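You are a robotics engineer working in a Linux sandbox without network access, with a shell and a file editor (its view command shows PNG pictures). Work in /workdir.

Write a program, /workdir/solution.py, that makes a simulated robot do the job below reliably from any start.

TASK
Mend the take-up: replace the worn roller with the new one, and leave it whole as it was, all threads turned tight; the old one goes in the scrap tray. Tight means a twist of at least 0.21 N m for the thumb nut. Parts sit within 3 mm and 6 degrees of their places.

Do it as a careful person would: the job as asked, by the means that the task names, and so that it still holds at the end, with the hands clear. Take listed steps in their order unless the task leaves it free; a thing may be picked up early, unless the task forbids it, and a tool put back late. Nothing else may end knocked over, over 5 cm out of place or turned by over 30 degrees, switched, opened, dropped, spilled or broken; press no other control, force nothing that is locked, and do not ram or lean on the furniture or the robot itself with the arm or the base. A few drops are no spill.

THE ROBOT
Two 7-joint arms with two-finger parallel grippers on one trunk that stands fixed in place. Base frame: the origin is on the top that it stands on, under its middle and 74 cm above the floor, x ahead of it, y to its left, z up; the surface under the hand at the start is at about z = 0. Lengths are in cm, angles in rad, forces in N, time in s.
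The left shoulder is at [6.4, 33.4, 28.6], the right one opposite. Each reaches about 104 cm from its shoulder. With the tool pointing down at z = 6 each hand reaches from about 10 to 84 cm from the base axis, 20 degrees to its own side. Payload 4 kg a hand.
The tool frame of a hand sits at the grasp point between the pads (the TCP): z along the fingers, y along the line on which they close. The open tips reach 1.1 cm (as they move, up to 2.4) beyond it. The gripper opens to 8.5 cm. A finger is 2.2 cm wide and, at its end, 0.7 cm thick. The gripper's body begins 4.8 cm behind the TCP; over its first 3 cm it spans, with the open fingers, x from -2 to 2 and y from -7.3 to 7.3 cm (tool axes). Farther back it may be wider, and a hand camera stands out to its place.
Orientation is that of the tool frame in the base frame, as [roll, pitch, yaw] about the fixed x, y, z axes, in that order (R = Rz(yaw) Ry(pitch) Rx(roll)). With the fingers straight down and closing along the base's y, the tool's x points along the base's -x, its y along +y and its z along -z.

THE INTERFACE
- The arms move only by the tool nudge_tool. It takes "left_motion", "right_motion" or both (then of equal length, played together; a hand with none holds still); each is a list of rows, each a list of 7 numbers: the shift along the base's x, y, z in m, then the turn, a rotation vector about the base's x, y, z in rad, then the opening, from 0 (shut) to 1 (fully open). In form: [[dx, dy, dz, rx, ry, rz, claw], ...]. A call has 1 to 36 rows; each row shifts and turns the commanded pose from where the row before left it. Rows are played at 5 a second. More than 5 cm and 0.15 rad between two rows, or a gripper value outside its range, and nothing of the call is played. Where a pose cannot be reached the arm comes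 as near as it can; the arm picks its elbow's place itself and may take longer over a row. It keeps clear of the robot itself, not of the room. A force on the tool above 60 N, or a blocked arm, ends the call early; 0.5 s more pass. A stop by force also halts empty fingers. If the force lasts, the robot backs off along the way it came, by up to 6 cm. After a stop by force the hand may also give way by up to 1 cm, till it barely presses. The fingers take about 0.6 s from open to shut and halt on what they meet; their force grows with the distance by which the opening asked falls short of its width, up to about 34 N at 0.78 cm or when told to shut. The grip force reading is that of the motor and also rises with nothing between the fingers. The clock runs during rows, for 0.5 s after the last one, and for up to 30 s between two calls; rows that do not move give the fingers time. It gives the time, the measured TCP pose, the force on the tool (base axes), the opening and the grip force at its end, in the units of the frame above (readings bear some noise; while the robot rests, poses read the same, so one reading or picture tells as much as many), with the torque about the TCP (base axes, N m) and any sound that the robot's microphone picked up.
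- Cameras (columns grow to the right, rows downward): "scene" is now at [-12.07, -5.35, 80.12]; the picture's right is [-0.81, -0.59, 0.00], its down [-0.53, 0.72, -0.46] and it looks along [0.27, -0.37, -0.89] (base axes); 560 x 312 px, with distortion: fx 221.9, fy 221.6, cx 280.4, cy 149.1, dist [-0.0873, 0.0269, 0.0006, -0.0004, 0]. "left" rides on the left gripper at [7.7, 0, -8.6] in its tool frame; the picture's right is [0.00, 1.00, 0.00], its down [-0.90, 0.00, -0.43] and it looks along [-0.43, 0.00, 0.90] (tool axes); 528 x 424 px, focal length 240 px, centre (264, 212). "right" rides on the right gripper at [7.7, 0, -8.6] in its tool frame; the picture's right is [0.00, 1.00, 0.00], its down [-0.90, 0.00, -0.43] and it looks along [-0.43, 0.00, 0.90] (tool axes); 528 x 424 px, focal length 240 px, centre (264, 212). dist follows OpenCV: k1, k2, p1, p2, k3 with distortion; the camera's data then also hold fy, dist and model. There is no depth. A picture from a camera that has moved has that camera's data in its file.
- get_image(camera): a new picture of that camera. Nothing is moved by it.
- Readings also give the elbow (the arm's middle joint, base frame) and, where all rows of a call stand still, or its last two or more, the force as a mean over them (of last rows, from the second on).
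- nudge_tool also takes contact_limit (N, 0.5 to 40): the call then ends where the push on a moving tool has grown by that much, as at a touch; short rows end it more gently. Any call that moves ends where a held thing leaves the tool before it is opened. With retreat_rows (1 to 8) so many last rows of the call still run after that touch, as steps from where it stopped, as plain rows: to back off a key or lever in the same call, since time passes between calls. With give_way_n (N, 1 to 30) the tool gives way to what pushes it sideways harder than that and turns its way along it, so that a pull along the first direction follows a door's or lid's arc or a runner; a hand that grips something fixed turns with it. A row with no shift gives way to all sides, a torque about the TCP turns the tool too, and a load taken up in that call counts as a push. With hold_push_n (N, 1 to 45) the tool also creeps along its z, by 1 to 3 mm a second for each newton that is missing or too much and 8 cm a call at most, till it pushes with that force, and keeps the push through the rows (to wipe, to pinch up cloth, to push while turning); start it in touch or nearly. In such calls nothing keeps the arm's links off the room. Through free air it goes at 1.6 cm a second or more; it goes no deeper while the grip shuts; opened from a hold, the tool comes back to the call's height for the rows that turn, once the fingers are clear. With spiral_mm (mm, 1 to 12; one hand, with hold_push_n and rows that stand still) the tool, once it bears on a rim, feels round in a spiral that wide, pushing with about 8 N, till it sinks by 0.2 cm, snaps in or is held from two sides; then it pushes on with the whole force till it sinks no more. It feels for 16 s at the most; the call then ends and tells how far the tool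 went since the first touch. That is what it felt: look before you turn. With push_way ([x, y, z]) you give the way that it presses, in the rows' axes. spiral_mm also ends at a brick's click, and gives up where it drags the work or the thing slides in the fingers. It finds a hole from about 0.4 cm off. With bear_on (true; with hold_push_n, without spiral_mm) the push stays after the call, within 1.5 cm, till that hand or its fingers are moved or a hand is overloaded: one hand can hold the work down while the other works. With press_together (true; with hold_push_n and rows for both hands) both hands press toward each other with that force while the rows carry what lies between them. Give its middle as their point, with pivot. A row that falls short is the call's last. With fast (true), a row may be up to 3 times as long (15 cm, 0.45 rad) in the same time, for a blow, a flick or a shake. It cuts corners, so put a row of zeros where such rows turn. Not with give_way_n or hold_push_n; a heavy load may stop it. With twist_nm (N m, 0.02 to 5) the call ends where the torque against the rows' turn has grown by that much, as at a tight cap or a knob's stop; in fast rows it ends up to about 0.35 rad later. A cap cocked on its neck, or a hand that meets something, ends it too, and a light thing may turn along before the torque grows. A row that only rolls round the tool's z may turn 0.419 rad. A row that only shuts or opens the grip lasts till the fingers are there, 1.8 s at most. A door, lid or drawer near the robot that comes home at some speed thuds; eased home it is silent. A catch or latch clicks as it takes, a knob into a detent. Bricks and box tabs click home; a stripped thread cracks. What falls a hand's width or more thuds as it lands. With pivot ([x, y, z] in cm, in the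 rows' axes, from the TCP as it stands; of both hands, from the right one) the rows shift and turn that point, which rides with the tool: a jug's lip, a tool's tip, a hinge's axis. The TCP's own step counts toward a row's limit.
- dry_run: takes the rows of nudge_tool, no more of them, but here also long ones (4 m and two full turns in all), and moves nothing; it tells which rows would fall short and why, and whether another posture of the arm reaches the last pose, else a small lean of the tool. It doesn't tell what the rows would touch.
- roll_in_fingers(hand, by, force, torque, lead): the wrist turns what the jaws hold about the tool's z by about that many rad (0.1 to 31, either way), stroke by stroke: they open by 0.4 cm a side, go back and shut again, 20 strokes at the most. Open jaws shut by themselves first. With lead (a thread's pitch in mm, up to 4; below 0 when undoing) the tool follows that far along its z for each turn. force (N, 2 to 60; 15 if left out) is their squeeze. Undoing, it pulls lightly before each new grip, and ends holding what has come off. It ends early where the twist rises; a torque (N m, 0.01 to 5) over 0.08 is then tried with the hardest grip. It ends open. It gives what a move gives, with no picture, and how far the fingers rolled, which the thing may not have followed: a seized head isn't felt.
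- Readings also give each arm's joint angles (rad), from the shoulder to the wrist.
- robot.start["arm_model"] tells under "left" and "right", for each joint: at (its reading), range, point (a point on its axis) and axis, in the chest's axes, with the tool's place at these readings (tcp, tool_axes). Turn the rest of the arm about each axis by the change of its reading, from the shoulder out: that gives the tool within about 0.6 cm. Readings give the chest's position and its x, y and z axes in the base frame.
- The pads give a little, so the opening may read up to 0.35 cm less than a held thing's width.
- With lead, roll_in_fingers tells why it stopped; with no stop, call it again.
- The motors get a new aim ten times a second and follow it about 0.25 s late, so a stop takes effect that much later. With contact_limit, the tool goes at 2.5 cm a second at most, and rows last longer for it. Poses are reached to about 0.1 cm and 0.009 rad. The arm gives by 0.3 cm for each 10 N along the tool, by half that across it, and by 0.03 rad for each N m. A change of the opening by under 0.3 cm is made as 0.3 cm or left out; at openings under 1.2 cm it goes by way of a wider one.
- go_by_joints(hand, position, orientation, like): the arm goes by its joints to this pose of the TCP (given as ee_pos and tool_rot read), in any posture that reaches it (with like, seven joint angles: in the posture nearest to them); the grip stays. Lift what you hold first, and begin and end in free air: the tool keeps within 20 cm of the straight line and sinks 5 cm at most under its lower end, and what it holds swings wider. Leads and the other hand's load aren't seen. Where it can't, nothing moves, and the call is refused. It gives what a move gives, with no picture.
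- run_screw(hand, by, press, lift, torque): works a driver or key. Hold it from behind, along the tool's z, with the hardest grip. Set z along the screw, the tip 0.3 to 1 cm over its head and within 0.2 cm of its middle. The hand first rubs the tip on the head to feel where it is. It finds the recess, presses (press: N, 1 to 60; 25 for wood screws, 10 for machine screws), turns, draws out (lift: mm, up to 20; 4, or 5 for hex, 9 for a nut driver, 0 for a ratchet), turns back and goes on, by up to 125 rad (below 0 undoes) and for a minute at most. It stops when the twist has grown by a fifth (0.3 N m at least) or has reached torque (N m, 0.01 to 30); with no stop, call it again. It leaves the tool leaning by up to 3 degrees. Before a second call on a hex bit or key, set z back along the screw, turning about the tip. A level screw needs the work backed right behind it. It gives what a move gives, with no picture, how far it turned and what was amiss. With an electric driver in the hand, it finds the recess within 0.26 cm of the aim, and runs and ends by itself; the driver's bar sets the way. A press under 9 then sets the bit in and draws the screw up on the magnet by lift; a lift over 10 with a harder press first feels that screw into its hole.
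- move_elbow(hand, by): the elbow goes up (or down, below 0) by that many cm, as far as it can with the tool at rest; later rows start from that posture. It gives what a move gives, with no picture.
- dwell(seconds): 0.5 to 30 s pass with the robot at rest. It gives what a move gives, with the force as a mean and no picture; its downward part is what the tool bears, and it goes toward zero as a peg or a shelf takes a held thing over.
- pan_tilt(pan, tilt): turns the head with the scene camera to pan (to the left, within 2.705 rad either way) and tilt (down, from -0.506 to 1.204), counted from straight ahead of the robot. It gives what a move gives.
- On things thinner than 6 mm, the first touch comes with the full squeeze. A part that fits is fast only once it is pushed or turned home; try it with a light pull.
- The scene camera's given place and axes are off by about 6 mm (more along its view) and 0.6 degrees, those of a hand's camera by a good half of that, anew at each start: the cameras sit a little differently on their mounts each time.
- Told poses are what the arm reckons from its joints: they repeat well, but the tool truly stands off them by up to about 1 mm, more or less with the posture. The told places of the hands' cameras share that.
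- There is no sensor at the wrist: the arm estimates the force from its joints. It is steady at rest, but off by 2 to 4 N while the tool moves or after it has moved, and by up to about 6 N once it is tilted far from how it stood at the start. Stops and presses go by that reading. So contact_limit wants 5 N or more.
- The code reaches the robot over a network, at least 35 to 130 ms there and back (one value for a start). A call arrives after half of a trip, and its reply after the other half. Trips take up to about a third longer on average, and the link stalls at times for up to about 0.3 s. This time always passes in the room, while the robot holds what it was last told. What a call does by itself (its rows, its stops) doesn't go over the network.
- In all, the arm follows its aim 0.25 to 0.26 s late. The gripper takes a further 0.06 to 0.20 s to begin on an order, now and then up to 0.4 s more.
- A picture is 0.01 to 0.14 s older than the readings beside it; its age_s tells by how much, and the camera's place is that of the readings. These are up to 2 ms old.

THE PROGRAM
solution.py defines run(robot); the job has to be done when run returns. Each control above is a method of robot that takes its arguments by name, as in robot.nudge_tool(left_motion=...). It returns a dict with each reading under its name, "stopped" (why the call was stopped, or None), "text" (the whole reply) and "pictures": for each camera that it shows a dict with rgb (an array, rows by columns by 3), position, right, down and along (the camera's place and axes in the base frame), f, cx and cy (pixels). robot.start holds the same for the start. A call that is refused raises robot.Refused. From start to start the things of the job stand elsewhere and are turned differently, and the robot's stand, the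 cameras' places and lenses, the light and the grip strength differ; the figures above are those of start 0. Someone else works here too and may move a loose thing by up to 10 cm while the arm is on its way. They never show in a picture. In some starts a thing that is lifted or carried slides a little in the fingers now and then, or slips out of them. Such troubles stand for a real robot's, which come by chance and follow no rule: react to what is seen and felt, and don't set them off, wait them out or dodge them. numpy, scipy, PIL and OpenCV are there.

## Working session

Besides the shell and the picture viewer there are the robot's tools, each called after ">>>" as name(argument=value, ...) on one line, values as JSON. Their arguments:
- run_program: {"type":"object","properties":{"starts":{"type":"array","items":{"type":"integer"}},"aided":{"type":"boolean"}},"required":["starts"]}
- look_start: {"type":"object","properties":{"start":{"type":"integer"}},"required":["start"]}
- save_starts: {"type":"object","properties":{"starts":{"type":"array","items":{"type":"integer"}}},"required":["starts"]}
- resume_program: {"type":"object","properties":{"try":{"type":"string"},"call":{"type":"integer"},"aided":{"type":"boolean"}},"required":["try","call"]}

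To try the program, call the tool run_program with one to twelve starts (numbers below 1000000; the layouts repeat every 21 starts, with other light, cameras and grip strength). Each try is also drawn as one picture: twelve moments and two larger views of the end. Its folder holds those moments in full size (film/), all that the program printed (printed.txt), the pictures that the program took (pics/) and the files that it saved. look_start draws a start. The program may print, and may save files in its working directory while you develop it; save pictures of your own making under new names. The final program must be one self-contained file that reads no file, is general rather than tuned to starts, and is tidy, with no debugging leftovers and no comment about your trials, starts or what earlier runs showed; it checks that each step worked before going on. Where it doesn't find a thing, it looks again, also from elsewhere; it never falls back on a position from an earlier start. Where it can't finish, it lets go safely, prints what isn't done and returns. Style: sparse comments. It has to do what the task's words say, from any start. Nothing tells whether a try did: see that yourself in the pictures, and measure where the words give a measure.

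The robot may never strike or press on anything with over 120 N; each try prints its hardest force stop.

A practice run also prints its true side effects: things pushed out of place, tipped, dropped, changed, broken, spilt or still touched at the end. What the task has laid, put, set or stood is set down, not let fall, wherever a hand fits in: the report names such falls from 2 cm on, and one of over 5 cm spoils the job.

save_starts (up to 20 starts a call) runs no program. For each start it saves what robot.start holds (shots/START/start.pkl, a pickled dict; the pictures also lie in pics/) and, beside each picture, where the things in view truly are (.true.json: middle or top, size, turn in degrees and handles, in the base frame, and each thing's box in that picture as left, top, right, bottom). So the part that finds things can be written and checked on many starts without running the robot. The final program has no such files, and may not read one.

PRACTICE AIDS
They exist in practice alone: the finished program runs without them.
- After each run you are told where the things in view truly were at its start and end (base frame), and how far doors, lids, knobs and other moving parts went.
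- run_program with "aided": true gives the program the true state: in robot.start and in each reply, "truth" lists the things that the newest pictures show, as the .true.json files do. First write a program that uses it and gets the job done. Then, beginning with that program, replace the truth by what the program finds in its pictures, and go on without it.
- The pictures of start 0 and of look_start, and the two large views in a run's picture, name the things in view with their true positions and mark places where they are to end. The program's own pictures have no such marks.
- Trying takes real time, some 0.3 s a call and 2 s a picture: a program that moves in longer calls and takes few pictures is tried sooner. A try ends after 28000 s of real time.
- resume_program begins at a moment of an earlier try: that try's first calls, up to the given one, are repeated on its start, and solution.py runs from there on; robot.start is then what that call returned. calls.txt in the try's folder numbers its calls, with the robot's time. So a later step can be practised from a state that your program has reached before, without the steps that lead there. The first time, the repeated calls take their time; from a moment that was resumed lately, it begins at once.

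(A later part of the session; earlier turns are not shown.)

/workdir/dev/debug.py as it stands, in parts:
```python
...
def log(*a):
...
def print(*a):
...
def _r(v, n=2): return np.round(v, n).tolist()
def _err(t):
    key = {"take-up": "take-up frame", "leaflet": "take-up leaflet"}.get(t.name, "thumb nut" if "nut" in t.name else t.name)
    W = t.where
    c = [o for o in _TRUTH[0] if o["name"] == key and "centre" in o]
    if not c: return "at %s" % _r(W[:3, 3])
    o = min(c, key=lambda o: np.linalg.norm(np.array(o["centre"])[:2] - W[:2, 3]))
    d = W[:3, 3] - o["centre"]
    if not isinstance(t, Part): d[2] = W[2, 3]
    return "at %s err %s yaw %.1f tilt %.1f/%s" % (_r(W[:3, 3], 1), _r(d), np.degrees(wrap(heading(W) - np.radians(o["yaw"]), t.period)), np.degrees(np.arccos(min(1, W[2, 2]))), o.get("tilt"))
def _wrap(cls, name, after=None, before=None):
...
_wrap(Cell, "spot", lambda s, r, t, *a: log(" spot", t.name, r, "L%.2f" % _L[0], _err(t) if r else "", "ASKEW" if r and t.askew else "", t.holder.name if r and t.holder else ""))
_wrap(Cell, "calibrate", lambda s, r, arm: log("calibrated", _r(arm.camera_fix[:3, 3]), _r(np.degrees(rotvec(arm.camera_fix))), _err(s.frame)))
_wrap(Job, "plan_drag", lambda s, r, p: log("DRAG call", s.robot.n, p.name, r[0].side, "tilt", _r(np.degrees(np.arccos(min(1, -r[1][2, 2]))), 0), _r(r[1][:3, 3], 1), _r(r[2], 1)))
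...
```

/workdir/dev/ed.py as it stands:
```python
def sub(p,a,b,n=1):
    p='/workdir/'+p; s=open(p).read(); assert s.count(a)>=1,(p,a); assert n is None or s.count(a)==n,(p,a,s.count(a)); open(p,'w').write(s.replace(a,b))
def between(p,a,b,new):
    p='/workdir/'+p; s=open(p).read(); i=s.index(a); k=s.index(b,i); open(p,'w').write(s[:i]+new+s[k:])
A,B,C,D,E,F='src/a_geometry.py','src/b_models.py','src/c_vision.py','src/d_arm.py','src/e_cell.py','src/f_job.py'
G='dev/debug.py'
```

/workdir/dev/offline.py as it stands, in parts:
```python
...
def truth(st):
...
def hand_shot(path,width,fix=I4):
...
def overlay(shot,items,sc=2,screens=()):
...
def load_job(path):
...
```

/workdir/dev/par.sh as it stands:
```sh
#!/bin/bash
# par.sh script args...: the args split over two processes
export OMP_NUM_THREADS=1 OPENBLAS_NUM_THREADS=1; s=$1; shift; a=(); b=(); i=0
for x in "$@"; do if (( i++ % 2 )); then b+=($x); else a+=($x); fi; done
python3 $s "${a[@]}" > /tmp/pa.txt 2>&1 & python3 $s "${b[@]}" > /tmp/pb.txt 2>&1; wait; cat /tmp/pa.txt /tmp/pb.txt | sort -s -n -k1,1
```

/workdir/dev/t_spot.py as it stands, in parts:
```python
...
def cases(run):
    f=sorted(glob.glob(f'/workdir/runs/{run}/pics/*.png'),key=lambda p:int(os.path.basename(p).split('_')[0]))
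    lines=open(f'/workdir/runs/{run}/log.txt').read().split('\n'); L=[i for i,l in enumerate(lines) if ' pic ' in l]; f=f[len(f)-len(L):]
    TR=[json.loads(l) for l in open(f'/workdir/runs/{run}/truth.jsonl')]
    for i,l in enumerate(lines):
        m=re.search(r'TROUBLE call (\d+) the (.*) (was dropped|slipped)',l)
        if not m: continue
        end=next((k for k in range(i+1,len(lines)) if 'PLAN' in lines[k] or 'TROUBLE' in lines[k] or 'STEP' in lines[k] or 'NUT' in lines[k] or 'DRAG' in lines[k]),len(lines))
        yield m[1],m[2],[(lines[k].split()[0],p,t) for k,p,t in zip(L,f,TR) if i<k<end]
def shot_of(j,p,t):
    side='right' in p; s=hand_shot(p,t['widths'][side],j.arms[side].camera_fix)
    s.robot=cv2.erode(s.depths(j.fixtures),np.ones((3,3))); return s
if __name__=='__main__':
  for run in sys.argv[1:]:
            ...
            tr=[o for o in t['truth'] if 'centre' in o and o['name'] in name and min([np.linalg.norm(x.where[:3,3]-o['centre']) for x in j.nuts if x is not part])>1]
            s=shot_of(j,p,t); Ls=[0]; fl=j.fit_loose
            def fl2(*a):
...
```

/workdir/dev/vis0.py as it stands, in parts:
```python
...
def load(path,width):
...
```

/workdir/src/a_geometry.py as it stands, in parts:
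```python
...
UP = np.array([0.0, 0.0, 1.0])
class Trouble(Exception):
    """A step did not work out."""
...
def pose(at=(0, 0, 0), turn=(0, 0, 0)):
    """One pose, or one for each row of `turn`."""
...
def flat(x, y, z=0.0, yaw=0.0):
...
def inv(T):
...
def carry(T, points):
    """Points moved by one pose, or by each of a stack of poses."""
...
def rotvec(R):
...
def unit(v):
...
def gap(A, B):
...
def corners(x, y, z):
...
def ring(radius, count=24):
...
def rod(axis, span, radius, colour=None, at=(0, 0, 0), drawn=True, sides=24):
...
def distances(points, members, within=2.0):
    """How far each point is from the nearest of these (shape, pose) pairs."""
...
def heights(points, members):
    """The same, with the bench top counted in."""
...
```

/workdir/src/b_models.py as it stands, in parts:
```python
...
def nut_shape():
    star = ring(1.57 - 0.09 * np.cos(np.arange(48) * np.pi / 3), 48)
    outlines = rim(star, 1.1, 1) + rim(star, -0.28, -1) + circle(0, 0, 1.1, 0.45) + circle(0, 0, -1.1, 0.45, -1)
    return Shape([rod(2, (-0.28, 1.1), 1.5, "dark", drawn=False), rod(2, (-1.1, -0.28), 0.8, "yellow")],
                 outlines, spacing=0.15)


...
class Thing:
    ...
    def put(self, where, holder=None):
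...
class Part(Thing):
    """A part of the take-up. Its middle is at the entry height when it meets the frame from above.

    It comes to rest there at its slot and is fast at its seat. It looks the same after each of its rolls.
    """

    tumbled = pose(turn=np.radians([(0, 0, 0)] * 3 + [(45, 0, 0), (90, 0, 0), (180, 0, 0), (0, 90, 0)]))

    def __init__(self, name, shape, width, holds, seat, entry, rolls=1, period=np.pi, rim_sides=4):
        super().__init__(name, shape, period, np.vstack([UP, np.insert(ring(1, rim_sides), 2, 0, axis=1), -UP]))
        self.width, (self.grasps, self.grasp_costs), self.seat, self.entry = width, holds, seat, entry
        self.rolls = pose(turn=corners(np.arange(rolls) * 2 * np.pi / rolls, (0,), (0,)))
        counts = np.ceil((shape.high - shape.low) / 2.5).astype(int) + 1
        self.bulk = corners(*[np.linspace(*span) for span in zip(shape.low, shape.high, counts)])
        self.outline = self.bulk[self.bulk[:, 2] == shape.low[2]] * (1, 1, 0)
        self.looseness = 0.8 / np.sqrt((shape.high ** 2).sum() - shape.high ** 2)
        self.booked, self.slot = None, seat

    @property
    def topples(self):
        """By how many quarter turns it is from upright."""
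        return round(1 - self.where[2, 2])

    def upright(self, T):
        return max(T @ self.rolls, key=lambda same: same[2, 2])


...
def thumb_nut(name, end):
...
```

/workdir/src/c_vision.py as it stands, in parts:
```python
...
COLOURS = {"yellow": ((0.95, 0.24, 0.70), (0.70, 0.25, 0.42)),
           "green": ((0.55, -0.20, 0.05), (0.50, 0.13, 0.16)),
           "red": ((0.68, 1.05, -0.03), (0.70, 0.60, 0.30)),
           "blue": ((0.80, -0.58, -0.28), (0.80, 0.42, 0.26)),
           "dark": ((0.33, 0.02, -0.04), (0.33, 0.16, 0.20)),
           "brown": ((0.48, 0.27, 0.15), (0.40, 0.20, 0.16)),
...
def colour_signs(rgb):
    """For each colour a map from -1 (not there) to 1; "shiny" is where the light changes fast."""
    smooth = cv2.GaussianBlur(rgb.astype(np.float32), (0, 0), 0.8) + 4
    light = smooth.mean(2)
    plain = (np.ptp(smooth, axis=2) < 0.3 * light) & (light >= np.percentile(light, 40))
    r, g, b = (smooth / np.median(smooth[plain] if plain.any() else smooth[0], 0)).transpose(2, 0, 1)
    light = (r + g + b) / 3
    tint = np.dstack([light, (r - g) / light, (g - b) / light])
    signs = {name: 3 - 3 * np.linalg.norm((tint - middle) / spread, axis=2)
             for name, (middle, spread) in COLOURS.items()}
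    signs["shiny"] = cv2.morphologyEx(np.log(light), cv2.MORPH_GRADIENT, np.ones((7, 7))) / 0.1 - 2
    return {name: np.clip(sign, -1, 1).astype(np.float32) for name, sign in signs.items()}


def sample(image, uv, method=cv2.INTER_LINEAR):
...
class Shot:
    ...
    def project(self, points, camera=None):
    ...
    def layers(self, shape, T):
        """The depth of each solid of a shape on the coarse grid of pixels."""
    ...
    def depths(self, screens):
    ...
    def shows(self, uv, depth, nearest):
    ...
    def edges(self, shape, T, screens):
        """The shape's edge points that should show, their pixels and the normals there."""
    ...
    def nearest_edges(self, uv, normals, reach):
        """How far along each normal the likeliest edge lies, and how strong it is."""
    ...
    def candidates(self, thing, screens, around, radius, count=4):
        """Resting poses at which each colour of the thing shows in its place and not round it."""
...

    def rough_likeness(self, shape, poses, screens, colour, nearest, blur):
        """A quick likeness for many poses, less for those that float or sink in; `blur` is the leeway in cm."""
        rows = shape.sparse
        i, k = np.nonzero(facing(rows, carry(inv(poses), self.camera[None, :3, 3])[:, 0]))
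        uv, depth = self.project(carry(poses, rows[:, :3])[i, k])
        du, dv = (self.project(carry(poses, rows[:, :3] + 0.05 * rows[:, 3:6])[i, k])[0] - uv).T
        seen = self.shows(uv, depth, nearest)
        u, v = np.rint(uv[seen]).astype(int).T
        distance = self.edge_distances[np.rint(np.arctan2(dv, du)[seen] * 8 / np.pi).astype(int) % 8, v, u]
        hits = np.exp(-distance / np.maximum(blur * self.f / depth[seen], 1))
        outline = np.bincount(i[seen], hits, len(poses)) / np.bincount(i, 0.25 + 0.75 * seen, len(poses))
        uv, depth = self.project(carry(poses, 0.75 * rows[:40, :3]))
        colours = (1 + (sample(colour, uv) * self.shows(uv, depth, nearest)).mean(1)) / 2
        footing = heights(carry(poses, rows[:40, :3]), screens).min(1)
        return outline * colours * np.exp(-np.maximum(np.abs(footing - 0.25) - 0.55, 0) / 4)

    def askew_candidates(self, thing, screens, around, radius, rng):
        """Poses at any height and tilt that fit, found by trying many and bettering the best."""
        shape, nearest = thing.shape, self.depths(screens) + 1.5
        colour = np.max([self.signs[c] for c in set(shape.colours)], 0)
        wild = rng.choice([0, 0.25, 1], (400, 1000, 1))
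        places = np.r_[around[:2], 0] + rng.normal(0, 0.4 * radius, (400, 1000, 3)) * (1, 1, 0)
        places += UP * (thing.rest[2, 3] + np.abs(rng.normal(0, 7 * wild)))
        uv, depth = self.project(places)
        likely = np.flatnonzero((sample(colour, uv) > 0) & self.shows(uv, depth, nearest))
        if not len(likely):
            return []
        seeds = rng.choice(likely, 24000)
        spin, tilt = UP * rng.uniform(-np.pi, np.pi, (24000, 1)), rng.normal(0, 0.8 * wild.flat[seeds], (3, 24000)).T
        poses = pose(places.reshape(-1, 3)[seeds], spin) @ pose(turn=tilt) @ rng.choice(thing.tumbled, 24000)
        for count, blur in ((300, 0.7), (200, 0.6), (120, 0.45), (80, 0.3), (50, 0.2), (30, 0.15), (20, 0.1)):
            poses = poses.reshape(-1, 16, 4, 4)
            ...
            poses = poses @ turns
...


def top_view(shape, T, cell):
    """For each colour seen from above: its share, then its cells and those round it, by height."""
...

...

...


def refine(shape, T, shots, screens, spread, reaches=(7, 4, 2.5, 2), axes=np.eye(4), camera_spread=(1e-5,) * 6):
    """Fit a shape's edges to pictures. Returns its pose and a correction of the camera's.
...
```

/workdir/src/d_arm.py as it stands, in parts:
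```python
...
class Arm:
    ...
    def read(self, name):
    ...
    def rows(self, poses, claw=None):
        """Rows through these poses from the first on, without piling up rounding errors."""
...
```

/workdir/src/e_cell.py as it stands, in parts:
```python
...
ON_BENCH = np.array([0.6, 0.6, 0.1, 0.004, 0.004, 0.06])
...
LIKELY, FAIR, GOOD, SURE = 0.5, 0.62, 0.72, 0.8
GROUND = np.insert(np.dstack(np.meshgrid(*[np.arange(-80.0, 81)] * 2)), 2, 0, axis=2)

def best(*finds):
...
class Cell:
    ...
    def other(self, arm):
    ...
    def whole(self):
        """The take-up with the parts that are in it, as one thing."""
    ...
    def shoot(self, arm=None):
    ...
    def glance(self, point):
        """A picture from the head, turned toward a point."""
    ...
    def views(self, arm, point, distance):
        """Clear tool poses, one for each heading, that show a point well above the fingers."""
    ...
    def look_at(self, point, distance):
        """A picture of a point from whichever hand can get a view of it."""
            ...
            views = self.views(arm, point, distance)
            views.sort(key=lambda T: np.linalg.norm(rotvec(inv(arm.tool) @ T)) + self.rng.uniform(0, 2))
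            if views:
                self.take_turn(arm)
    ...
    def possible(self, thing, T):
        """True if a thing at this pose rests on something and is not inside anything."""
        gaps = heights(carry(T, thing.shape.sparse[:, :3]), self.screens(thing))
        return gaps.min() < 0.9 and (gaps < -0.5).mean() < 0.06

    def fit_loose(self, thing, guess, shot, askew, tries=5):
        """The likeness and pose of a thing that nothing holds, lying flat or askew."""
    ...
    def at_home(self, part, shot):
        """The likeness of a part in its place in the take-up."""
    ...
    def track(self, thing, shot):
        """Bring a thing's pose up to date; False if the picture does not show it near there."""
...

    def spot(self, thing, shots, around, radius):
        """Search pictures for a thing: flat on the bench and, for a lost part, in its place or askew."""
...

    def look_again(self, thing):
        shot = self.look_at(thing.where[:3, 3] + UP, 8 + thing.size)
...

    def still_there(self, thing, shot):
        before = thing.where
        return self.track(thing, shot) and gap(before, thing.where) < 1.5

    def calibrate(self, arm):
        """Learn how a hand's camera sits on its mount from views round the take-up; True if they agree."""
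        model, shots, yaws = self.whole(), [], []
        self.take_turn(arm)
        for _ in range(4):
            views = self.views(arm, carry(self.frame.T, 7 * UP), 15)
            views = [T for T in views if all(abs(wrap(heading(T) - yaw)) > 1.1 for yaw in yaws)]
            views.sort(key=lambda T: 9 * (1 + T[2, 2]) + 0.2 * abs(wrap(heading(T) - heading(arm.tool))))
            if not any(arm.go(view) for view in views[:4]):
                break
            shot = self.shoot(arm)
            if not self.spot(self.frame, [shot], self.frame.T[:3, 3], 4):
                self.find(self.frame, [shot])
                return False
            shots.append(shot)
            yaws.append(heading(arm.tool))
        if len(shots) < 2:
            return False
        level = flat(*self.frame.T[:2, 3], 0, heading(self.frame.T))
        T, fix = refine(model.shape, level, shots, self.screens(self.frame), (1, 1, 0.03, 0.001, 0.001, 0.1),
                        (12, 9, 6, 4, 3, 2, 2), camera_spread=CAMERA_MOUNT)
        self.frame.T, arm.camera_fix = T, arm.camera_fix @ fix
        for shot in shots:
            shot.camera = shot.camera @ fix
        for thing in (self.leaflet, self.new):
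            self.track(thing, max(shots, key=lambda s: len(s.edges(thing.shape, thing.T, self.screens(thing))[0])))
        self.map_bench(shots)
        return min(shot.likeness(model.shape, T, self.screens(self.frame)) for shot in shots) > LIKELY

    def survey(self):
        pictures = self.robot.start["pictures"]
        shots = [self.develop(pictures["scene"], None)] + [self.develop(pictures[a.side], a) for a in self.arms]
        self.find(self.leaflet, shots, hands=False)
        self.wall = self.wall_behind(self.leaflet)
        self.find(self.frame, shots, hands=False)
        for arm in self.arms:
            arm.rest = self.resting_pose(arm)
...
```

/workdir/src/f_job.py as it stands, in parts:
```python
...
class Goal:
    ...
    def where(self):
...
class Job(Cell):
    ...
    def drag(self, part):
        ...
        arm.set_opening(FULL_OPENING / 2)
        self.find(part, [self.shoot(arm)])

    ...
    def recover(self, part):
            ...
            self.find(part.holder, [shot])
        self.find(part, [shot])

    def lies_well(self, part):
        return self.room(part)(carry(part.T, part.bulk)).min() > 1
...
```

View /tmp/m.png

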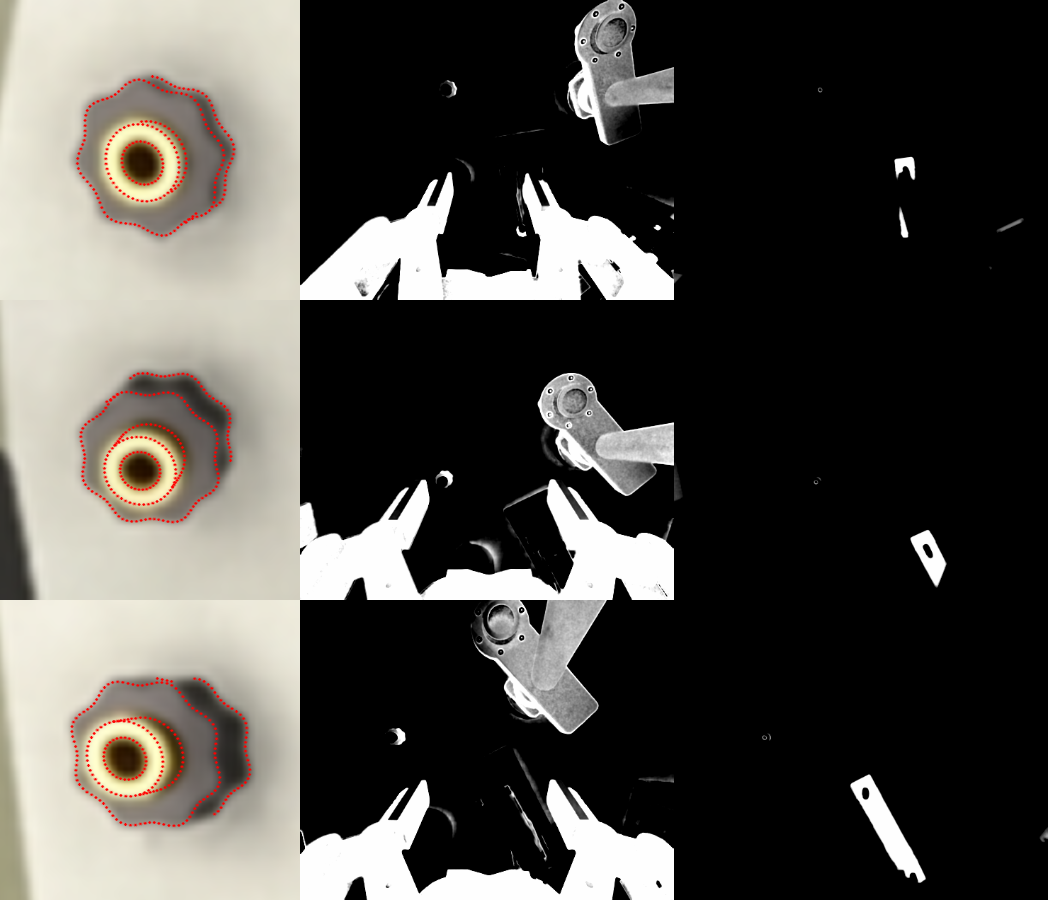

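```bash
cd /workdir; cat > /tmp/d3.py <<'P'
__name__='x'
exec(open('/workdir/dev/t_spot.py').read())
def tints(rgb):
    smooth = cv2.GaussianBlur(rgb.astype(np.float32), (0, 0), 0.8) + 4
    light = smooth.mean(2)
    plain = (np.ptp(smooth, axis=2) < 0.3 * light) & (light >= np.percentile(light, 40))
    r, g, b = (smooth / np.median(smooth[plain], 0)).transpose(2, 0, 1); light = (r + g + b) / 3
    return np.dstack([light, (r - g) / light, (g - b) / light])
nut=thumb_nut('n',1); D={0:[],1:[]}; rng=np.random.default_rng(0)
for run in sorted(os.listdir('runs')):
    if run<'026': continue
    f=sorted(glob.glob(f'/workdir/runs/{run}/pics/*.png'),key=lambda p:int(os.path.basename(p).split('_')[0]))
    TR=[json.loads(l) for l in open(f'/workdir/runs/{run}/truth.jsonl')]; f=f[len(f)-len(TR):]
    pk=sorted(glob.glob(f'runs/{run}/state[2-9].pkl'))
    if not pk: continue
    fix=[a['camera_fix'] for a in pickle.load(open(pk[0],'rb'))['arms']]
    for p,t in list(zip(f,TR))[5::3]:
        if 'scene' in p or 'widths' not in t: continue
        side='right' in p; s=None
        for o in t['truth']:
            if o['name']=='thumb nut' and 'centre' in o and o.get('tilt',0) in(0,180) and o['centre'][2]<2:
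                s=s or hand_shot(p,t['widths'][side],fix[side]); T=flat(*o['centre'])@pose(turn=(np.radians(o.get('tilt',0)),0,0))
                T=refine(nut.shape,T,[s],[],ON_BENCH)[0]; _,uv,n=s.edges(nut.shape,T,[])
                if len(uv)<60 or np.exp(-0.5*s.nearest_edges(uv,n,2)[0]**2).mean()<0.75: continue
                ti=tints(s.rgb); L=s.layers(nut.shape,T); seen=s.shows(s.grid,L.min(0),s.robot)
                for k in(0,1):
                    g=s.grid[seen&(L.argmin(0)==k)]
                    if len(g)>3: D[k].append(np.r_[np.percentile(ti[g[:,1],g[:,0]],[25,50,75],axis=0).T.ravel(),o.get('tilt',0),gap(s.camera,T)])
for k in D:
    a=np.array(D[k]); print(k,len(a)); print(np.percentile(a,[0,10,50,90,100],axis=0).round(2)); print(a[a[:,9]>0].round(2))
P
OMP_NUM_THREADS=1 python3 /tmp/d3.py
```

```text
Traceback (most recent call last):
  File "/tmp/d3.py", line 13, in <module>
    TR=[json.loads(l) for l in open(f'/workdir/runs/{run}/truth.jsonl')]; f=f[len(f)-len(TR):]
                               ~~~~^^^^^^^^^^^^^^^^^^^^^^^^^^^^^^^^^^^^
FileNotFoundError: [Errno 2] No such file or directory: '/workdir/runs/026_start1/truth.jsonl'
```

```bash
cd /workdir; sed -i "s/if run<'026'/if run<'028'/" /tmp/d3.py; OMP_NUM_THREADS=1 python3 /tmp/d3.py
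```

```text
Traceback (most recent call last):
  File "/tmp/d3.py", line 13, in <module>
    TR=[json.loads(l) for l in open(f'/workdir/runs/{run}/truth.jsonl')]; f=f[len(f)-len(TR):]
                               ~~~~^^^^^^^^^^^^^^^^^^^^^^^^^^^^^^^^^^^^
FileNotFoundError: [Errno 2] No such file or directory: '/workdir/runs/028_start1/truth.jsonl'
```

```bash
cd /workdir; sed -i "s/if run<'028'/if run<'029'/" /tmp/d3.py; OMP_NUM_THREADS=1 python3 /tmp/d3.py 2>&1 | tail -32
```

```text
0 23
[[ 2.300e-01  2.400e-01  2.600e-01  1.000e-02  1.000e-02  2.000e-02
  -6.000e-02 -5.000e-02 -3.000e-02  0.000e+00  1.552e+01]
 [ 2.300e-01  3.000e-01  3.200e-01  1.000e-02  2.000e-02  3.000e-02
  -5.000e-02 -4.000e-02 -3.000e-02  0.000e+00  1.959e+01]
 [ 3.300e-01  5.500e-01  6.000e-01  2.000e-02  3.000e-02  3.000e-02
  -5.000e-02 -4.000e-02 -1.000e-02  0.000e+00  2.645e+01]
 [ 5.300e-01  6.900e-01  7.800e-01  3.000e-02  3.000e-02  4.000e-02
  -4.000e-02 -3.000e-02  2.000e-02  0.000e+00  3.975e+01]
 [ 6.300e-01  7.100e-01  8.800e-01  3.000e-02  3.000e-02  5.000e-02
  -3.000e-02 -2.000e-02  2.000e-02  1.800e+02  4.461e+01]]
[[ 5.300e-01  6.300e-01  7.700e-01  3.000e-02  3.000e-02  4.000e-02
  -3.000e-02 -2.000e-02  2.000e-02  1.800e+02  3.582e+01]]
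1 1
[[3.200e-01 8.800e-01 1.170e+00 0.000e+00 5.000e-02 2.300e-01 1.600e-01
  2.400e-01 4.500e-01 1.800e+02 3.582e+01]
 [3.200e-01 8.800e-01 1.170e+00 0.000e+00 5.000e-02 2.300e-01 1.600e-01
  2.400e-01 4.500e-01 1.800e+02 3.582e+01]
 [3.200e-01 8.800e-01 1.170e+00 0.000e+00 5.000e-02 2.300e-01 1.600e-01
  2.400e-01 4.500e-01 1.800e+02 3.582e+01]
 [3.200e-01 8.800e-01 1.170e+00 0.000e+00 5.000e-02 2.300e-01 1.600e-01
  2.400e-01 4.500e-01 1.800e+02 3.582e+01]
 [3.200e-01 8.800e-01 1.170e+00 0.000e+00 5.000e-02 2.300e-01 1.600e-01
  2.400e-01 4.500e-01 1.800e+02 3.582e+01]]
[[3.200e-01 8.800e-01 1.170e+00 0.000e+00 5.000e-02 2.300e-01 1.600e-01
  2.400e-01 4.500e-01 1.800e+02 3.582e+01]]
```

```bash
cd /workdir; python3 - <<'P'
exec(open('dev/ed.py').read())
sub(B,'rod(2, (-1.1, -0.28), 0.8, "yellow")]','rod(2, (-1.1, -0.28), 0.8)]')
sub(C,'for c in set(shape.colours)], 0)','for c in set(shape.colours) if c], 0)')
sub(C,'''    signs["shiny"] =''','''    darker = 1 - light / cv2.morphologyEx(light, cv2.MORPH_CLOSE, np.ones((55, 55)))
    greyish = 3 - 3 * np.linalg.norm((tint - COLOURS["dark"][0])[..., 1:], axis=2) / 0.12
    signs["dark"] = np.maximum(signs["dark"], np.minimum(darker / 0.08 - 2.5, greyish))
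    signs["shiny"] =''')
sub(C,'''    """For each colour a map from -1 (not there) to 1; "shiny" is where the light changes fast."""''','''    """For each colour a map from -1 (not there) to 1.

    "Dark" is also grey with a sheen, if darker than its surroundings. "Shiny" is where the light changes fast.
    """''')
sub(E,'''        gaps = heights(carry(T, thing.shape.sparse[:, :3]), self.screens(thing))
        return gaps.min() < 0.9 and (gaps < -0.5).mean() < 0.06
''','''        gaps, core = (heights(carry(T, size * thing.shape.sparse[:, :3]), self.screens(thing)) for size in (1, 0.4))
        return gaps.min() < 0.9 and (gaps < -0.5).mean() < 0.06 and (core < 0).mean() < 0.3
''')
between(E,"    def spot(self","    def look_again",'''    def still_there(self, thing, shot):
        before = thing.where
        return self.track(thing, shot) and gap(before, thing.where) < 1.5

    def adopt(self, thing, T):
        if thing.known and thing.period == np.pi and T[:3, 0] @ thing.where[:3, 0] < 0:
            T = T @ flat(0, 0, 0, np.pi)
        thing.put(T)
        if thing in self.parts and self.tray.known:
            if (np.abs(carry(inv(self.tray.T) @ T, thing.bulk)) < self.tray.shape.high + (0, 0, 2.5)).all():
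                thing.put(T, self.tray)

    def spot(self, thing, shots, around, radius):
        """Search pictures for a thing that stands on the bench."""
        model, finds = self.whole() if thing is self.frame else thing, [(0, None)]
        for shot in shots:
            for score, guess in shot.candidates(model, self.screens(thing), around, radius):
                likeness, T = self.fit_loose(thing, guess, shot, False, 3)
                finds.append((likeness * (likeness > LIKELY) * (0.5 + 0.5 * score), T))
                if likeness > SURE:
                    break
        score, T = best(*finds)
        if score > 0:
            self.adopt(thing, T)
        return score > 0

    def sweep(self, thing, shots, hands=True):
        """New pictures, with their aims, of wherever a thing could be hidden from these and from each other."""
        focus = next((t.where[:3, 3] for t in (thing, self.frame) if t.known), AHEAD)
        unseen = GROUND[::4, ::4].reshape(-1, 3) + 2 * UP
        unseen = unseen[np.linalg.norm(unseen - AHEAD, axis=1) < 62]
        unseen = unseen[distances(unseen, self.fixtures + self.wall + self.screens(thing)) > 1]
        for attempt in range(30):
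            for shot in shots:
                uv, depth = shot.project(unseen)
                nearest = cv2.erode(shot.depths(self.screens(thing)), np.ones((5, 5)))
                unseen = unseen[~(shot.shows(uv, depth, nearest) & (thing.size * shot.f > 18 * depth))]
            if attempt == 2:
                yield from ((self.glance(point), point) for point in np.insert(ring(35, 4), 2, 0, axis=1))
            if not len(unseen):
                return
            near = np.linalg.norm(unseen[:, None] - unseen, axis=2) < 10
            point = unseen[(np.log(near.sum(1)) - np.linalg.norm(unseen - focus, axis=1) / 6).argmax()]
            unseen = unseen[np.linalg.norm(unseen - point, axis=1) > 5]
            shot = self.look_at(point, 18 + thing.size) if hands else self.glance(point)
            shots = [shot] if shot else []
            yield from ((shot, point) for shot in shots)

    def find(self, thing, shots, hands=True):
        """Search these pictures for a thing that stands on the bench, then look round for it."""
        area = (thing.where[:3, 3], 30) if thing.known else (AHEAD, 62)
        if not self.spot(thing, shots, *area):
            if not any(self.spot(thing, [shot], *area) for shot, _ in self.sweep(thing, shots, hands)):
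                raise Trouble(f"the {thing.name} is nowhere to be seen")

    def traces(self, part, shot, around, radius):
        """Likenesses and poses at which a picture may show a lost part, the best first."""
        screens = self.screens(part)
        finds = [best((0.7 * score, guess), self.fit_loose(part, guess, shot, False, 3))
                 for score, guess in shot.candidates(part, screens, around, radius)]
        if best((0, None), *finds)[0] < SURE and gap(shot.camera, pose(around)) < 55:
            finds += [best(*[self.fit_loose(part, part.upright(guess), shot, askew, 1) for askew in (False, True)])
                      for guess in shot.askew_candidates(part, screens, around, radius, self.rng)]
        return sorted(finds, key=lambda find: -find[0])

    def confirm(self, part, T):
        """Take closer looks at a trace of a part; True if two pictures show it at the same place."""
        for _ in range(3):
            shot = self.look_at(T[:3, 3], 10 + part.size)
            likeness, found = best((0, None), *self.traces(part, shot, T[:3, 3], 6) if shot else [])
            if likeness > GOOD and gap(found, T) < 2:
                self.adopt(part, found)
                return True
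            if likeness < LIKELY:
                break
            T = found
        return False

    def hunt(self, part, first):
        """Find a part that has slipped or been moved, wherever and however it lies."""
        tried = []
        for shot, point in itertools.chain([(first, part.where[:3, 3])], self.sweep(part, [first])):
            if self.at_home(part, shot)[0] > (LIKELY if part.holder is self.frame else GOOD):
                part.put(part.where if part.holder is self.frame else self.frame.T @ part.slot, self.frame)
                return
            for likeness, T in self.traces(part, shot, point, max(30, 0.6 * gap(shot.camera, pose(point)))):
                if likeness > 0.4 and all(gap(T, other) > 4 for other in tried):
                    tried.append(T)
                    if self.confirm(part, T):
                        return
        raise Trouble(f"the {part.name} is nowhere to be seen")

''')
between(E,'''    def still_there(self, thing, shot):
        before = thing.where
        return self.track(thing, shot) and gap(before, thing.where) < 1.5

    def calibrate''','''    def calibrate''','')
sub(E,"GROUND = np.insert","AHEAD = np.array([22.0, 0.0, 0.0])\nGROUND = np.insert")
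sub(E,'''            views.sort(key=lambda T: np.linalg.norm(rotvec(inv(arm.tool) @ T)) + self.rng.uniform(0, 2))
''','''            views.sort(key=lambda T: abs(np.linalg.norm(rotvec(inv(arm.tool) @ T)) - 0.9) + self.rng.uniform(0, 1))
''')
sub(F,"        self.find(part, [shot])\n\n    def lies_well","        if not self.still_there(part, shot):\n            self.hunt(part, shot)\n\n    def lies_well")
sub(F,"        self.find(part, [self.shoot(arm)])","        self.hunt(part, self.shoot(arm))")
sub(G,'''_wrap(Cell, "calibrate"''','''_wrap(Cell, "traces", lambda s, r, t, shot, *a: log(" traces", ["%.2f %s %.1f" % (l, _r(T[:3, 3], 0), T[2, 2]) for l, T in r[:3]]))
_wrap(Cell, "hunt", lambda s, r, t, shot: log(" HUNT", t.name, _err(t), "ASKEW" if t.askew else "", t.holder.name if t.holder else ""))
_wrap(Cell, "calibrate"''')
s=open('dev/t_spot.py').read()
s=s[:s.index("            s=shot_of(j,p,t); Ls")]+'''            s=shot_of(j,p,t); t0=time.time(); r=j.traces(part,s,around,30); c=np.array(tr[0]['centre']) if tr else np.zeros(3)
            good=[x for x in r if np.linalg.norm(x[1][:3,3]-c)<2]; bad=[x for x in r if np.linalg.norm(x[1][:3,3]-c)>=3]
            f=lambda x:'%.2f %s %.0f'%(x[0],np.round(x[1][:3,3]-c,1),np.degrees(np.arccos(np.clip(x[1][2,2],-1,1))))
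            print(run,tm,name[:6],c,tr and tr[0].get('tilt'),'| ok',[f(x) for x in good[:1]],'| false',['%.2f %s'%(x[0],x[1][:3,3].round()) for x in bad[:1]],'home %.2f'%j.at_home(part,s)[0],flush=True)
'''
open('dev/t_spot.py','w').write(s)
P
grep -n "def still_there" src/*.py; dev/par.sh dev/t_spot.py 030_start3 030_start5 029_start2 029_start3 029_start5 029_start6 | sort -s -k1,1
```

```text
src/e_cell.py:185:    def still_there(self, thing, shot):
029_start2 194.2 first  [ 19.8 -23.1   1.6] 90 | ok ['0.78 [ 0.1  0.1 -0.1] 90'] | false ['0.27 [ 27. -18.   1.]'] home 0.00
029_start3 183.3 first  [ 25.4 -19.4   1.1] 180 | ok ['0.73 [-1.9  0.1  0.3] 74'] | false ['0.70 [ 29. -53.   2.]'] home 0.02
029_start5 224.7 first  [ 30.8 -35.3   1.1] 180 | ok ['0.79 [0.2 0.4 0. ] 0'] | false ['0.64 [ 29. -43.   1.]'] home 0.00
029_start6 383.5 bridge [ 23.2 -15.    1.6] 6 | ok ['0.87 [ 0.1  0.  -1. ] 0'] | false ['0.26 [31.  8.  1.]'] home 0.00
029_start6 455.1 steel  [ 26.  -15.9   2.1] 0 | ok ['0.86 [ 0.1 -0.   0. ] 0'] | false ['0.31 [25. -6.  2.]'] home 0.63
029_start6 500.9 worn r [ 16.7 -10.4   2.1] 0 | ok ['0.84 [0.1 0.  0. ] 0'] | false ['0.26 [12. -6.  2.]'] home 0.00
029_start6 540.5 worn r [ 17.1 -10.4   2.1] 0 | ok ['0.88 [0. 0. 0.] 0'] | false ['0.28 [ 23. -11.   2.]'] home 0.00
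029_start6 629.3 new ro [14.1 -4.7  2.9] 90 | ok ['0.80 [-0.1  0.1 -0.3] 10'] | false ['0.24 [ 14. -28.   2.]'] home 0.00
029_start6 658.2 new ro [21.4 -1.3  3.1] 82 | ok ['0.80 [ 0.1  0.  -0.1] 9'] | false ['0.24 [  5. -14.   2.]'] home 0.00
029_start6 726.8 steel  [ 27.6 -15.9   2.1] 180 | ok ['0.88 [0.1 0.  0. ] 0'] | false ['0.33 [24. -6.  2.]'] home 0.47
029_start6 785.3 bridge [19.9 -2.5  0.6] 0 | ok ['0.94 [0.1 0.  0. ] 0'] | false ['0.26 [ 17. -18.   1.]'] home 0.00
029_start6 806.1 bridge [20.  -2.5  0.6] 0 | ok ['0.94 [0.1 0.  0. ] 0'] | false ['0.26 [ 15. -16.   1.]'] home 0.00
030_start3 337.0 second [-11.5 -22.9   1.1] 180 | ok ['0.76 [-0.1  0.3  0. ] 0'] | false ['0.44 [29.  6.  6.]'] home 0.00
030_start3 345.7 second [-11.5 -22.9   1.1] 180 | ok ['0.78 [-0.2  0.4  0. ] 0'] | false ['0.26 [  5. -16.   1.]'] home 0.03
030_start3 353.8 second [-11.5 -22.9   1.1] 180 | ok ['0.76 [0.  0.5 0. ] 0'] | false ['0.27 [  6. -13.   1.]'] home 0.01
030_start3 369.1 second [-11.5 -22.9   1.1] 180 | ok ['0.73 [0.5 0.7 1. ] 17'] | false ['0.43 [ 1. -5.  1.]'] home 0.04
030_start5 223.1 first  [ 17.6 -26.5  13.2] 0 | ok [] | false ['0.81 [ 34. -44.   2.]'] home 0.85
030_start5 229.9 first  [ 17.6 -26.5  13.2] 0 | ok ['0.84 [0.2 0.  0.1] 3'] | false ['0.63 [ 15. -28.  11.]'] home 0.89
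030_start5 234.3 first  [ 17.6 -26.5  13.2] 0 | ok ['0.84 [0.2 0.  0. ] 2'] | false ['0.62 [ 10. -26.   1.]'] home 0.87
030_start5 411.4 second [ -0.5 -17.2   1.4] 49 | ok ['0.84 [ 0.2  0.1 -0.1] 47'] | false ['0.27 [  3. -23.   1.]'] home 0.00
030_start5 611.8 first  [17.7 41.4  1.6] 90 | ok [] | false ['0.68 [ 32. -44.   1.]'] home 0.10
030_start5 621.7 first  [17.7 41.4  1.6] 90 | ok [] | false ['0.75 [ 30. -41.   3.]'] home 0.00
```

```bash
cd /workdir; python3 - <<'P'
exec(open('dev/ed.py').read())
sub(B,"tumbled = pose(turn=np.radians([(0, 0, 0)] * 3 + [(45, 0, 0),","tumbles = pose(turn=np.radians([(0, 0, 0), (45, 0, 0),")
between(C,"    def askew_candidates(self","def top_view",'''    def askew_candidates(self, part, screens, around, radius, rng):
        """Poses at any height and tilt that fit, found by trying many of each kind and bettering the best."""
        shape, nearest = part.shape, self.depths(screens) + 1.5
        colour = np.max([self.signs[c] for c in set(shape.colours) if c], 0)
        wild = rng.choice([0, 0.25, 1], (400, 1000, 1))
        places = np.r_[around[:2], 0] + rng.normal(0, 0.4 * radius, (400, 1000, 3)) * (1, 1, 0)
        places += UP * (part.rest[2, 3] + np.abs(rng.normal(0, 7 * wild)))
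        uv, depth = self.project(places)
        likely = np.flatnonzero((sample(colour, uv) > 0) & self.shows(uv, depth, nearest))
        for tumble in part.tumbles if len(likely) else []:
            seeds = rng.choice(likely, 4800)
            spin, tilt = UP * rng.uniform(-np.pi, np.pi, (4800, 1)), rng.normal(0, 0.8 * wild.flat[seeds], (3, 4800)).T
            poses = pose(places.reshape(-1, 3)[seeds], spin) @ pose(turn=tilt) @ tumble
            for count, blur in ((60, 0.7), (40, 0.6), (24, 0.45), (16, 0.3), (10, 0.2), (6, 0.15), (4, 0.1)):
                scores = self.rough_likeness(shape, poses, screens, colour, nearest, blur).reshape(-1, 16)
                top = np.argsort(-scores.max(1))[:count]
                best = poses[16 * top + scores[top].argmax(1)]
                poses, steps = np.repeat(best, 16, 0), blur * np.tile(np.linspace(0, 1, 16), count)[:, None]
                sight = unit(poses[:, :3, 3] - self.camera[:3, 3])
                poses[:, :3, 3] += rng.normal(0, 0.8 * steps * np.ones(3)) + rng.normal(0, 3 * steps) * sight
                poses = poses @ pose(turn=rng.normal(0, steps * part.looseness))
            yield from best


''')
s=open('dev/t_spot.py').read()
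s=s.replace("j.traces(part,s,around,30); c=np.array(tr[0]['centre']) if tr else np.zeros(3)","j.traces(part,s,around,30) if not os.environ.get('NEAR') or not tr else j.traces(part,s,np.array(tr[0]['centre'])+(1,1,0),6); c=np.array(tr[0]['centre']) if tr else np.zeros(3)")
s=s.replace("for x in good[:1]]","for x in good[:1]+[g for g in good if abs(g[1][2,2]-good[0][1][2,2])>0.3][:1]]")
s=s.replace("'home %.2f'%j.at_home(part,s)[0]","'v',[votes(s,j,part,x[1]) for x in good[:1]+bad[:1]]")
s=s.replace("if __name__==","""def votes(self,j,part,T):
    shape=part.shape; layers = self.layers(shape, T); seen = self.shows(self.grid, layers.min(0), self.depths(j.screens(part)))
    v=[self.signs[c][v, u] for c, (u, v) in zip(shape.colours[layers.argmin(0)[seen]], self.grid[seen]) if c]
    return '%.2f/%.2f'%(np.mean(v or [0]),len(self.edges(shape,T,j.screens(part))[0])/len(shape.rows))
if __name__==""")
open('dev/t_spot.py','w').write(s)
P
dev/par.sh dev/t_spot.py 030_start3 030_start5 029_start2 029_start3 029_start5 029_start6 | sort -s -k1,1 | cut -c5-; NEAR=1 dev/par.sh dev/t_spot.py 030_start3 029_start2 029_start3 029_start5 | sort -s -k1,1 | cut -c5-
```

```text
start2 194.2 first  [ 19.8 -23.1   1.6] 90 | ok ['0.60 [-0.2  0.3 -0.1] 90', '0.58 [-0.3  0.2 -0.5] 0'] | false ['0.27 [ 27. -18.   1.]'] v ['0.16/0.41', '-1.00/0.10']
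start3 183.3 first  [ 25.4 -19.4   1.1] 180 | ok ['0.73 [-1.5  1.2  0.4] 75', '0.59 [-1.3 -0.1  0. ] 0'] | false ['0.65 [ 29. -53.   2.]'] v ['0.98/0.35', '0.36/0.31']
start5 224.7 first  [ 30.8 -35.3   1.1] 180 | ok ['0.71 [0.3 0.9 0. ] 0', '0.66 [0.4 1.3 0.5] 64'] | false ['0.68 [ 29. -42.   2.]'] v ['0.38/0.34', '0.89/0.38']
start6 383.5 bridge [ 23.2 -15.    1.6] 6 | ok ['0.87 [ 0.1  0.  -1. ] 0'] | false ['0.26 [31.  8.  1.]'] v ['0.98/0.49', '-1.00/0.17']
start6 455.1 steel  [ 26.  -15.9   2.1] 0 | ok ['0.86 [ 0.1 -0.   0. ] 0'] | false ['0.31 [25. -6.  2.]'] v ['0.57/0.22', '-0.18/0.27']
start6 500.9 worn r [ 16.7 -10.4   2.1] 0 | ok ['0.84 [0.1 0.  0. ] 0'] | false ['0.26 [12. -6.  2.]'] v ['0.45/0.23', '-0.20/0.23']
start6 540.5 worn r [ 17.1 -10.4   2.1] 0 | ok ['0.88 [0. 0. 0.] 0'] | false ['0.28 [ 23. -11.   2.]'] v ['0.41/0.25', '-0.17/0.19']
start6 629.3 new ro [14.1 -4.7  2.9] 90 | ok ['0.80 [-0.1  0.1 -0.3] 10'] | false ['0.24 [ 14. -28.   2.]'] v ['0.83/0.24', '-1.00/0.03']
start6 658.2 new ro [21.4 -1.3  3.1] 82 | ok ['0.81 [ 0.1  0.  -0.1] 9'] | false ['0.24 [  5. -14.   2.]'] v ['0.70/0.24', '-1.00/0.03']
start6 726.8 steel  [ 27.6 -15.9   2.1] 180 | ok ['0.88 [0.1 0.  0. ] 0'] | false ['0.33 [24. -6.  2.]'] v ['0.68/0.26', '0.00/0.26']
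start6 785.3 bridge [19.9 -2.5  0.6] 0 | ok ['0.94 [0.1 0.  0. ] 0'] | false ['0.26 [ 17. -18.   1.]'] v ['0.93/0.48', '-1.00/0.15']
start6 806.1 bridge [20.  -2.5  0.6] 0 | ok ['0.94 [0.1 0.  0. ] 0'] | false ['0.26 [ 15. -16.   1.]'] v ['0.92/0.48', '0.00/0.04']
start3 337.0 second [-11.5 -22.9   1.1] 180 | ok ['0.92 [-0.1  0.2  0. ] 180', '0.76 [-0.1  0.3  0. ] 0'] | false ['0.55 [ 16. -20.  13.]'] v ['0.45/0.48', '0.25/0.14']
start3 345.7 second [-11.5 -22.9   1.1] 180 | ok ['0.77 [-0.2  0.4  0. ] 0', '0.61 [-0.2  1.2  0.1] 67'] | false ['0.26 [  5. -16.   1.]'] v ['0.15/0.34', '0.00/0.02']
start3 353.8 second [-11.5 -22.9   1.1] 180 | ok ['0.76 [0.  0.5 0. ] 0', '0.64 [0.8 1.4 1. ] 63'] | false ['0.27 [  6. -13.   1.]'] v ['0.13/0.34', '-1.00/0.06']
start3 369.1 second [-11.5 -22.9   1.1] 180 | ok ['0.74 [0.3 0.4 0.8] 14', '0.58 [0.5 1.  0.5] 59'] | false ['0.74 [-26.  11.   2.]'] v ['0.31/0.15', '0.98/0.33']
start5 223.1 first  [ 17.6 -26.5  13.2] 0 | ok ['0.71 [ 0.1 -0.6 -0.5] 20', '0.59 [0.3 0.4 1.6] 167'] | false ['0.80 [ 35. -44.   2.]'] v ['0.88/0.32', '0.91/0.26']
start5 229.9 first  [ 17.6 -26.5  13.2] 0 | ok ['0.85 [ 0.2 -0.   0.1] 2', '0.67 [-0.3 -0.3  0.8] 47'] | false ['0.65 [ 15. -28.  11.]'] v ['0.81/0.34', '0.66/0.31']
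start5 234.3 first  [ 17.6 -26.5  13.2] 0 | ok ['0.84 [0.2 0.  0. ] 2', '0.57 [ 0.2 -0.   0.9] 177'] | false ['0.62 [ 10. -26.   1.]'] v ['0.87/0.34', '1.00/0.11']
start5 411.4 second [ -0.5 -17.2   1.4] 49 | ok ['0.84 [ 0.2  0.1 -0.1] 47', '0.63 [ 0.  -0.1 -0.3] 0'] | false ['0.27 [  3. -23.   1.]'] v ['0.95/0.39', '-1.00/0.07']
start5 611.8 first  [17.7 41.4  1.6] 90 | ok [] | false ['0.68 [ 31. -43.   2.]'] v ['0.64/0.35']
start5 621.7 first  [17.7 41.4  1.6] 90 | ok [] | false ['0.74 [ 12. -28.   4.]'] v ['0.91/0.38']
start2 194.2 first  [ 19.8 -23.1   1.6] 90 | ok ['0.60 [-0.6  0.2  0.2] 91', '0.58 [-0.4  0.2 -0.5] 0'] | false ['0.26 [ 16. -19.   1.]'] v ['0.57/0.42', '-0.75/0.12']
start3 183.3 first  [ 25.4 -19.4   1.1] 180 | ok ['0.71 [-1.7  0.3  0.9] 74', '0.58 [-1.3 -0.1  0. ] 0'] | false ['0.50 [ 24. -18.   4.]'] v ['0.97/0.34', '0.54/0.22']
start5 224.7 first  [ 30.8 -35.3   1.1] 180 | ok ['0.78 [0.2 0.4 0. ] 0', '0.67 [0.2 0.6 0. ] 180'] | false [] v ['0.22/0.34']
start3 337.0 second [-11.5 -22.9   1.1] 180 | ok ['0.76 [-0.1  0.3  0. ] 0', '0.48 [-0.1  0.9  0.6] 79'] | false [] v ['0.12/0.34']
start3 345.7 second [-11.5 -22.9   1.1] 180 | ok ['0.78 [-0.2  0.4  0. ] 0', '0.64 [-0.2  1.2  0.1] 66'] | false ['0.24 [-10. -28.   1.]'] v ['0.17/0.34', '-1.00/0.09']
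start3 353.8 second [-11.5 -22.9   1.1] 180 | ok ['0.75 [0.  0.5 0. ] 0', '0.60 [1.  1.4 0.8] 70'] | false [] v ['0.13/0.35']
start3 369.1 second [-11.5 -22.9   1.1] 180 | ok ['0.75 [0.5 0.7 0.8] 17', '0.52 [0.4 0.7 1.6] 135'] | false [] v ['0.41/0.18']
```

```bash
cd /workdir; python3 - <<'P'
exec(open('dev/ed.py').read())
sub(B,"        self.looseness =","        self.flesh = np.vstack([0.2 * s.middle + 0.8 * s.corners[::1 + len(s.corners) // 20] for s in shape.solids if s.colour])\n        self.looseness =")
sub(C,"def rough_likeness(self, shape, poses,","def rough_likeness(self, part, poses,")
sub(C,"        rows = shape.sparse\n","        rows = part.shape.sparse\n")
sub(C,"carry(poses, 0.75 * rows[:40, :3]))","carry(poses, part.flesh))")
sub(C,"self.rough_likeness(shape, poses,","self.rough_likeness(part, poses,")
sub(C,'''        shape, nearest = part.shape, self.depths(screens) + 1.5
        colour = np.max([self.signs[c] for c in set(shape.colours) if c], 0)
''','''        nearest = self.depths(screens) + 1.5
        colour = np.max([self.signs[c] for c in set(part.shape.colours) if c], 0)
''')
sub(C,"(sample(colour, uv) > 0) & self.shows(uv, depth, nearest))\n        for tumble","(sample(cv2.dilate(colour, np.ones((9, 9))), uv) > 0) & self.shows(uv, depth, nearest))\n        for tumble")
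P
NEAR=1 dev/par.sh dev/t_spot.py 030_start3 029_start2 029_start3 029_start5 | sort -s -k1,1 | cut -c5-
cat > /tmp/d4.py <<'P'
__name__='x'
exec(open('/workdir/dev/t_spot.py').read())
ims=[]
for run,tt in [('030_start5','223.1'),('030_start5','621.7'),('029_start3','183.3')]:
  for call,name,pp in cases(run):
    for tm,p,t in pp:
        if tm!=tt: continue
        j=load_job(f'/workdir/runs/{run}/trouble{call}.pkl'); part=next(x for x in j.parts if x.name==name); around=part.where[:3,3]
        s=shot_of(j,p,t); r=j.traces(part,s,around,30); print([(round(float(a),2),b[:3,3].round()) for a,b in r[:3]])
        ims.append(overlay(s,[(part.shape,T) for _,T in r[:3]],1))
cv2.imwrite('/tmp/m.png',np.hstack(ims))
P
OMP_NUM_THREADS=1 python3 /tmp/d4.py
```

```text
start2 194.2 first  [ 19.8 -23.1   1.6] 90 | ok ['0.80 [ 0.1  0.  -0.1] 90', '0.57 [ 0.5 -0.4  0.5] 28'] | false ['0.26 [ 16. -19.   1.]'] v ['0.81/0.48', '-0.75/0.12']
start3 183.3 first  [ 25.4 -19.4   1.1] 180 | ok ['0.81 [-0.1  0.1  0. ] 180', '0.73 [-1.4  1.2  0.6] 75'] | false ['0.69 [ 24. -17.   4.]'] v ['0.16/0.48', '0.98/0.36']
start5 224.7 first  [ 30.8 -35.3   1.1] 180 | ok ['0.88 [0.1 0.  0. ] 180', '0.80 [0.2 0.3 0. ] 0'] | false ['0.71 [ 31. -42.   2.]'] v ['0.73/0.52', '0.86/0.39']
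start3 337.0 second [-11.5 -22.9   1.1] 180 | ok ['0.92 [-0.1  0.2  0. ] 180', '0.78 [-0.1  0.3  0. ] 0'] | false [] v ['0.45/0.49']
start3 345.7 second [-11.5 -22.9   1.1] 180 | ok ['0.89 [-0.2  0.   0. ] 180', '0.78 [-0.2  0.4  0. ] 0'] | false ['0.24 [-10. -28.   1.]'] v ['0.56/0.51', '-1.00/0.09']
start3 353.8 second [-11.5 -22.9   1.1] 180 | ok ['0.90 [-0.2  0.2  0. ] 180', '0.77 [0.  0.5 0. ] 0'] | false [] v ['0.60/0.52']
start3 369.1 second [-11.5 -22.9   1.1] 180 | ok ['0.89 [-0.2  0.2  0. ] 180', '0.85 [0.  0.2 0. ] 0'] | false [] v ['0.68/0.24']
[(0.8, array([ 29., -43.,   3.])), (0.75, array([ 35., -45.,   2.])), (0.74, array([ 35., -45.,   2.]))]
[(0.79, array([ 13., -25.,   9.])), (0.77, array([ 13., -24.,   9.])), (0.76, array([ 13., -27.,   4.]))]
[(0.81, array([ 25., -19.,   1.])), (0.81, array([ 25., -19.,   1.])), (0.73, array([ 25., -19.,   1.]))]
```

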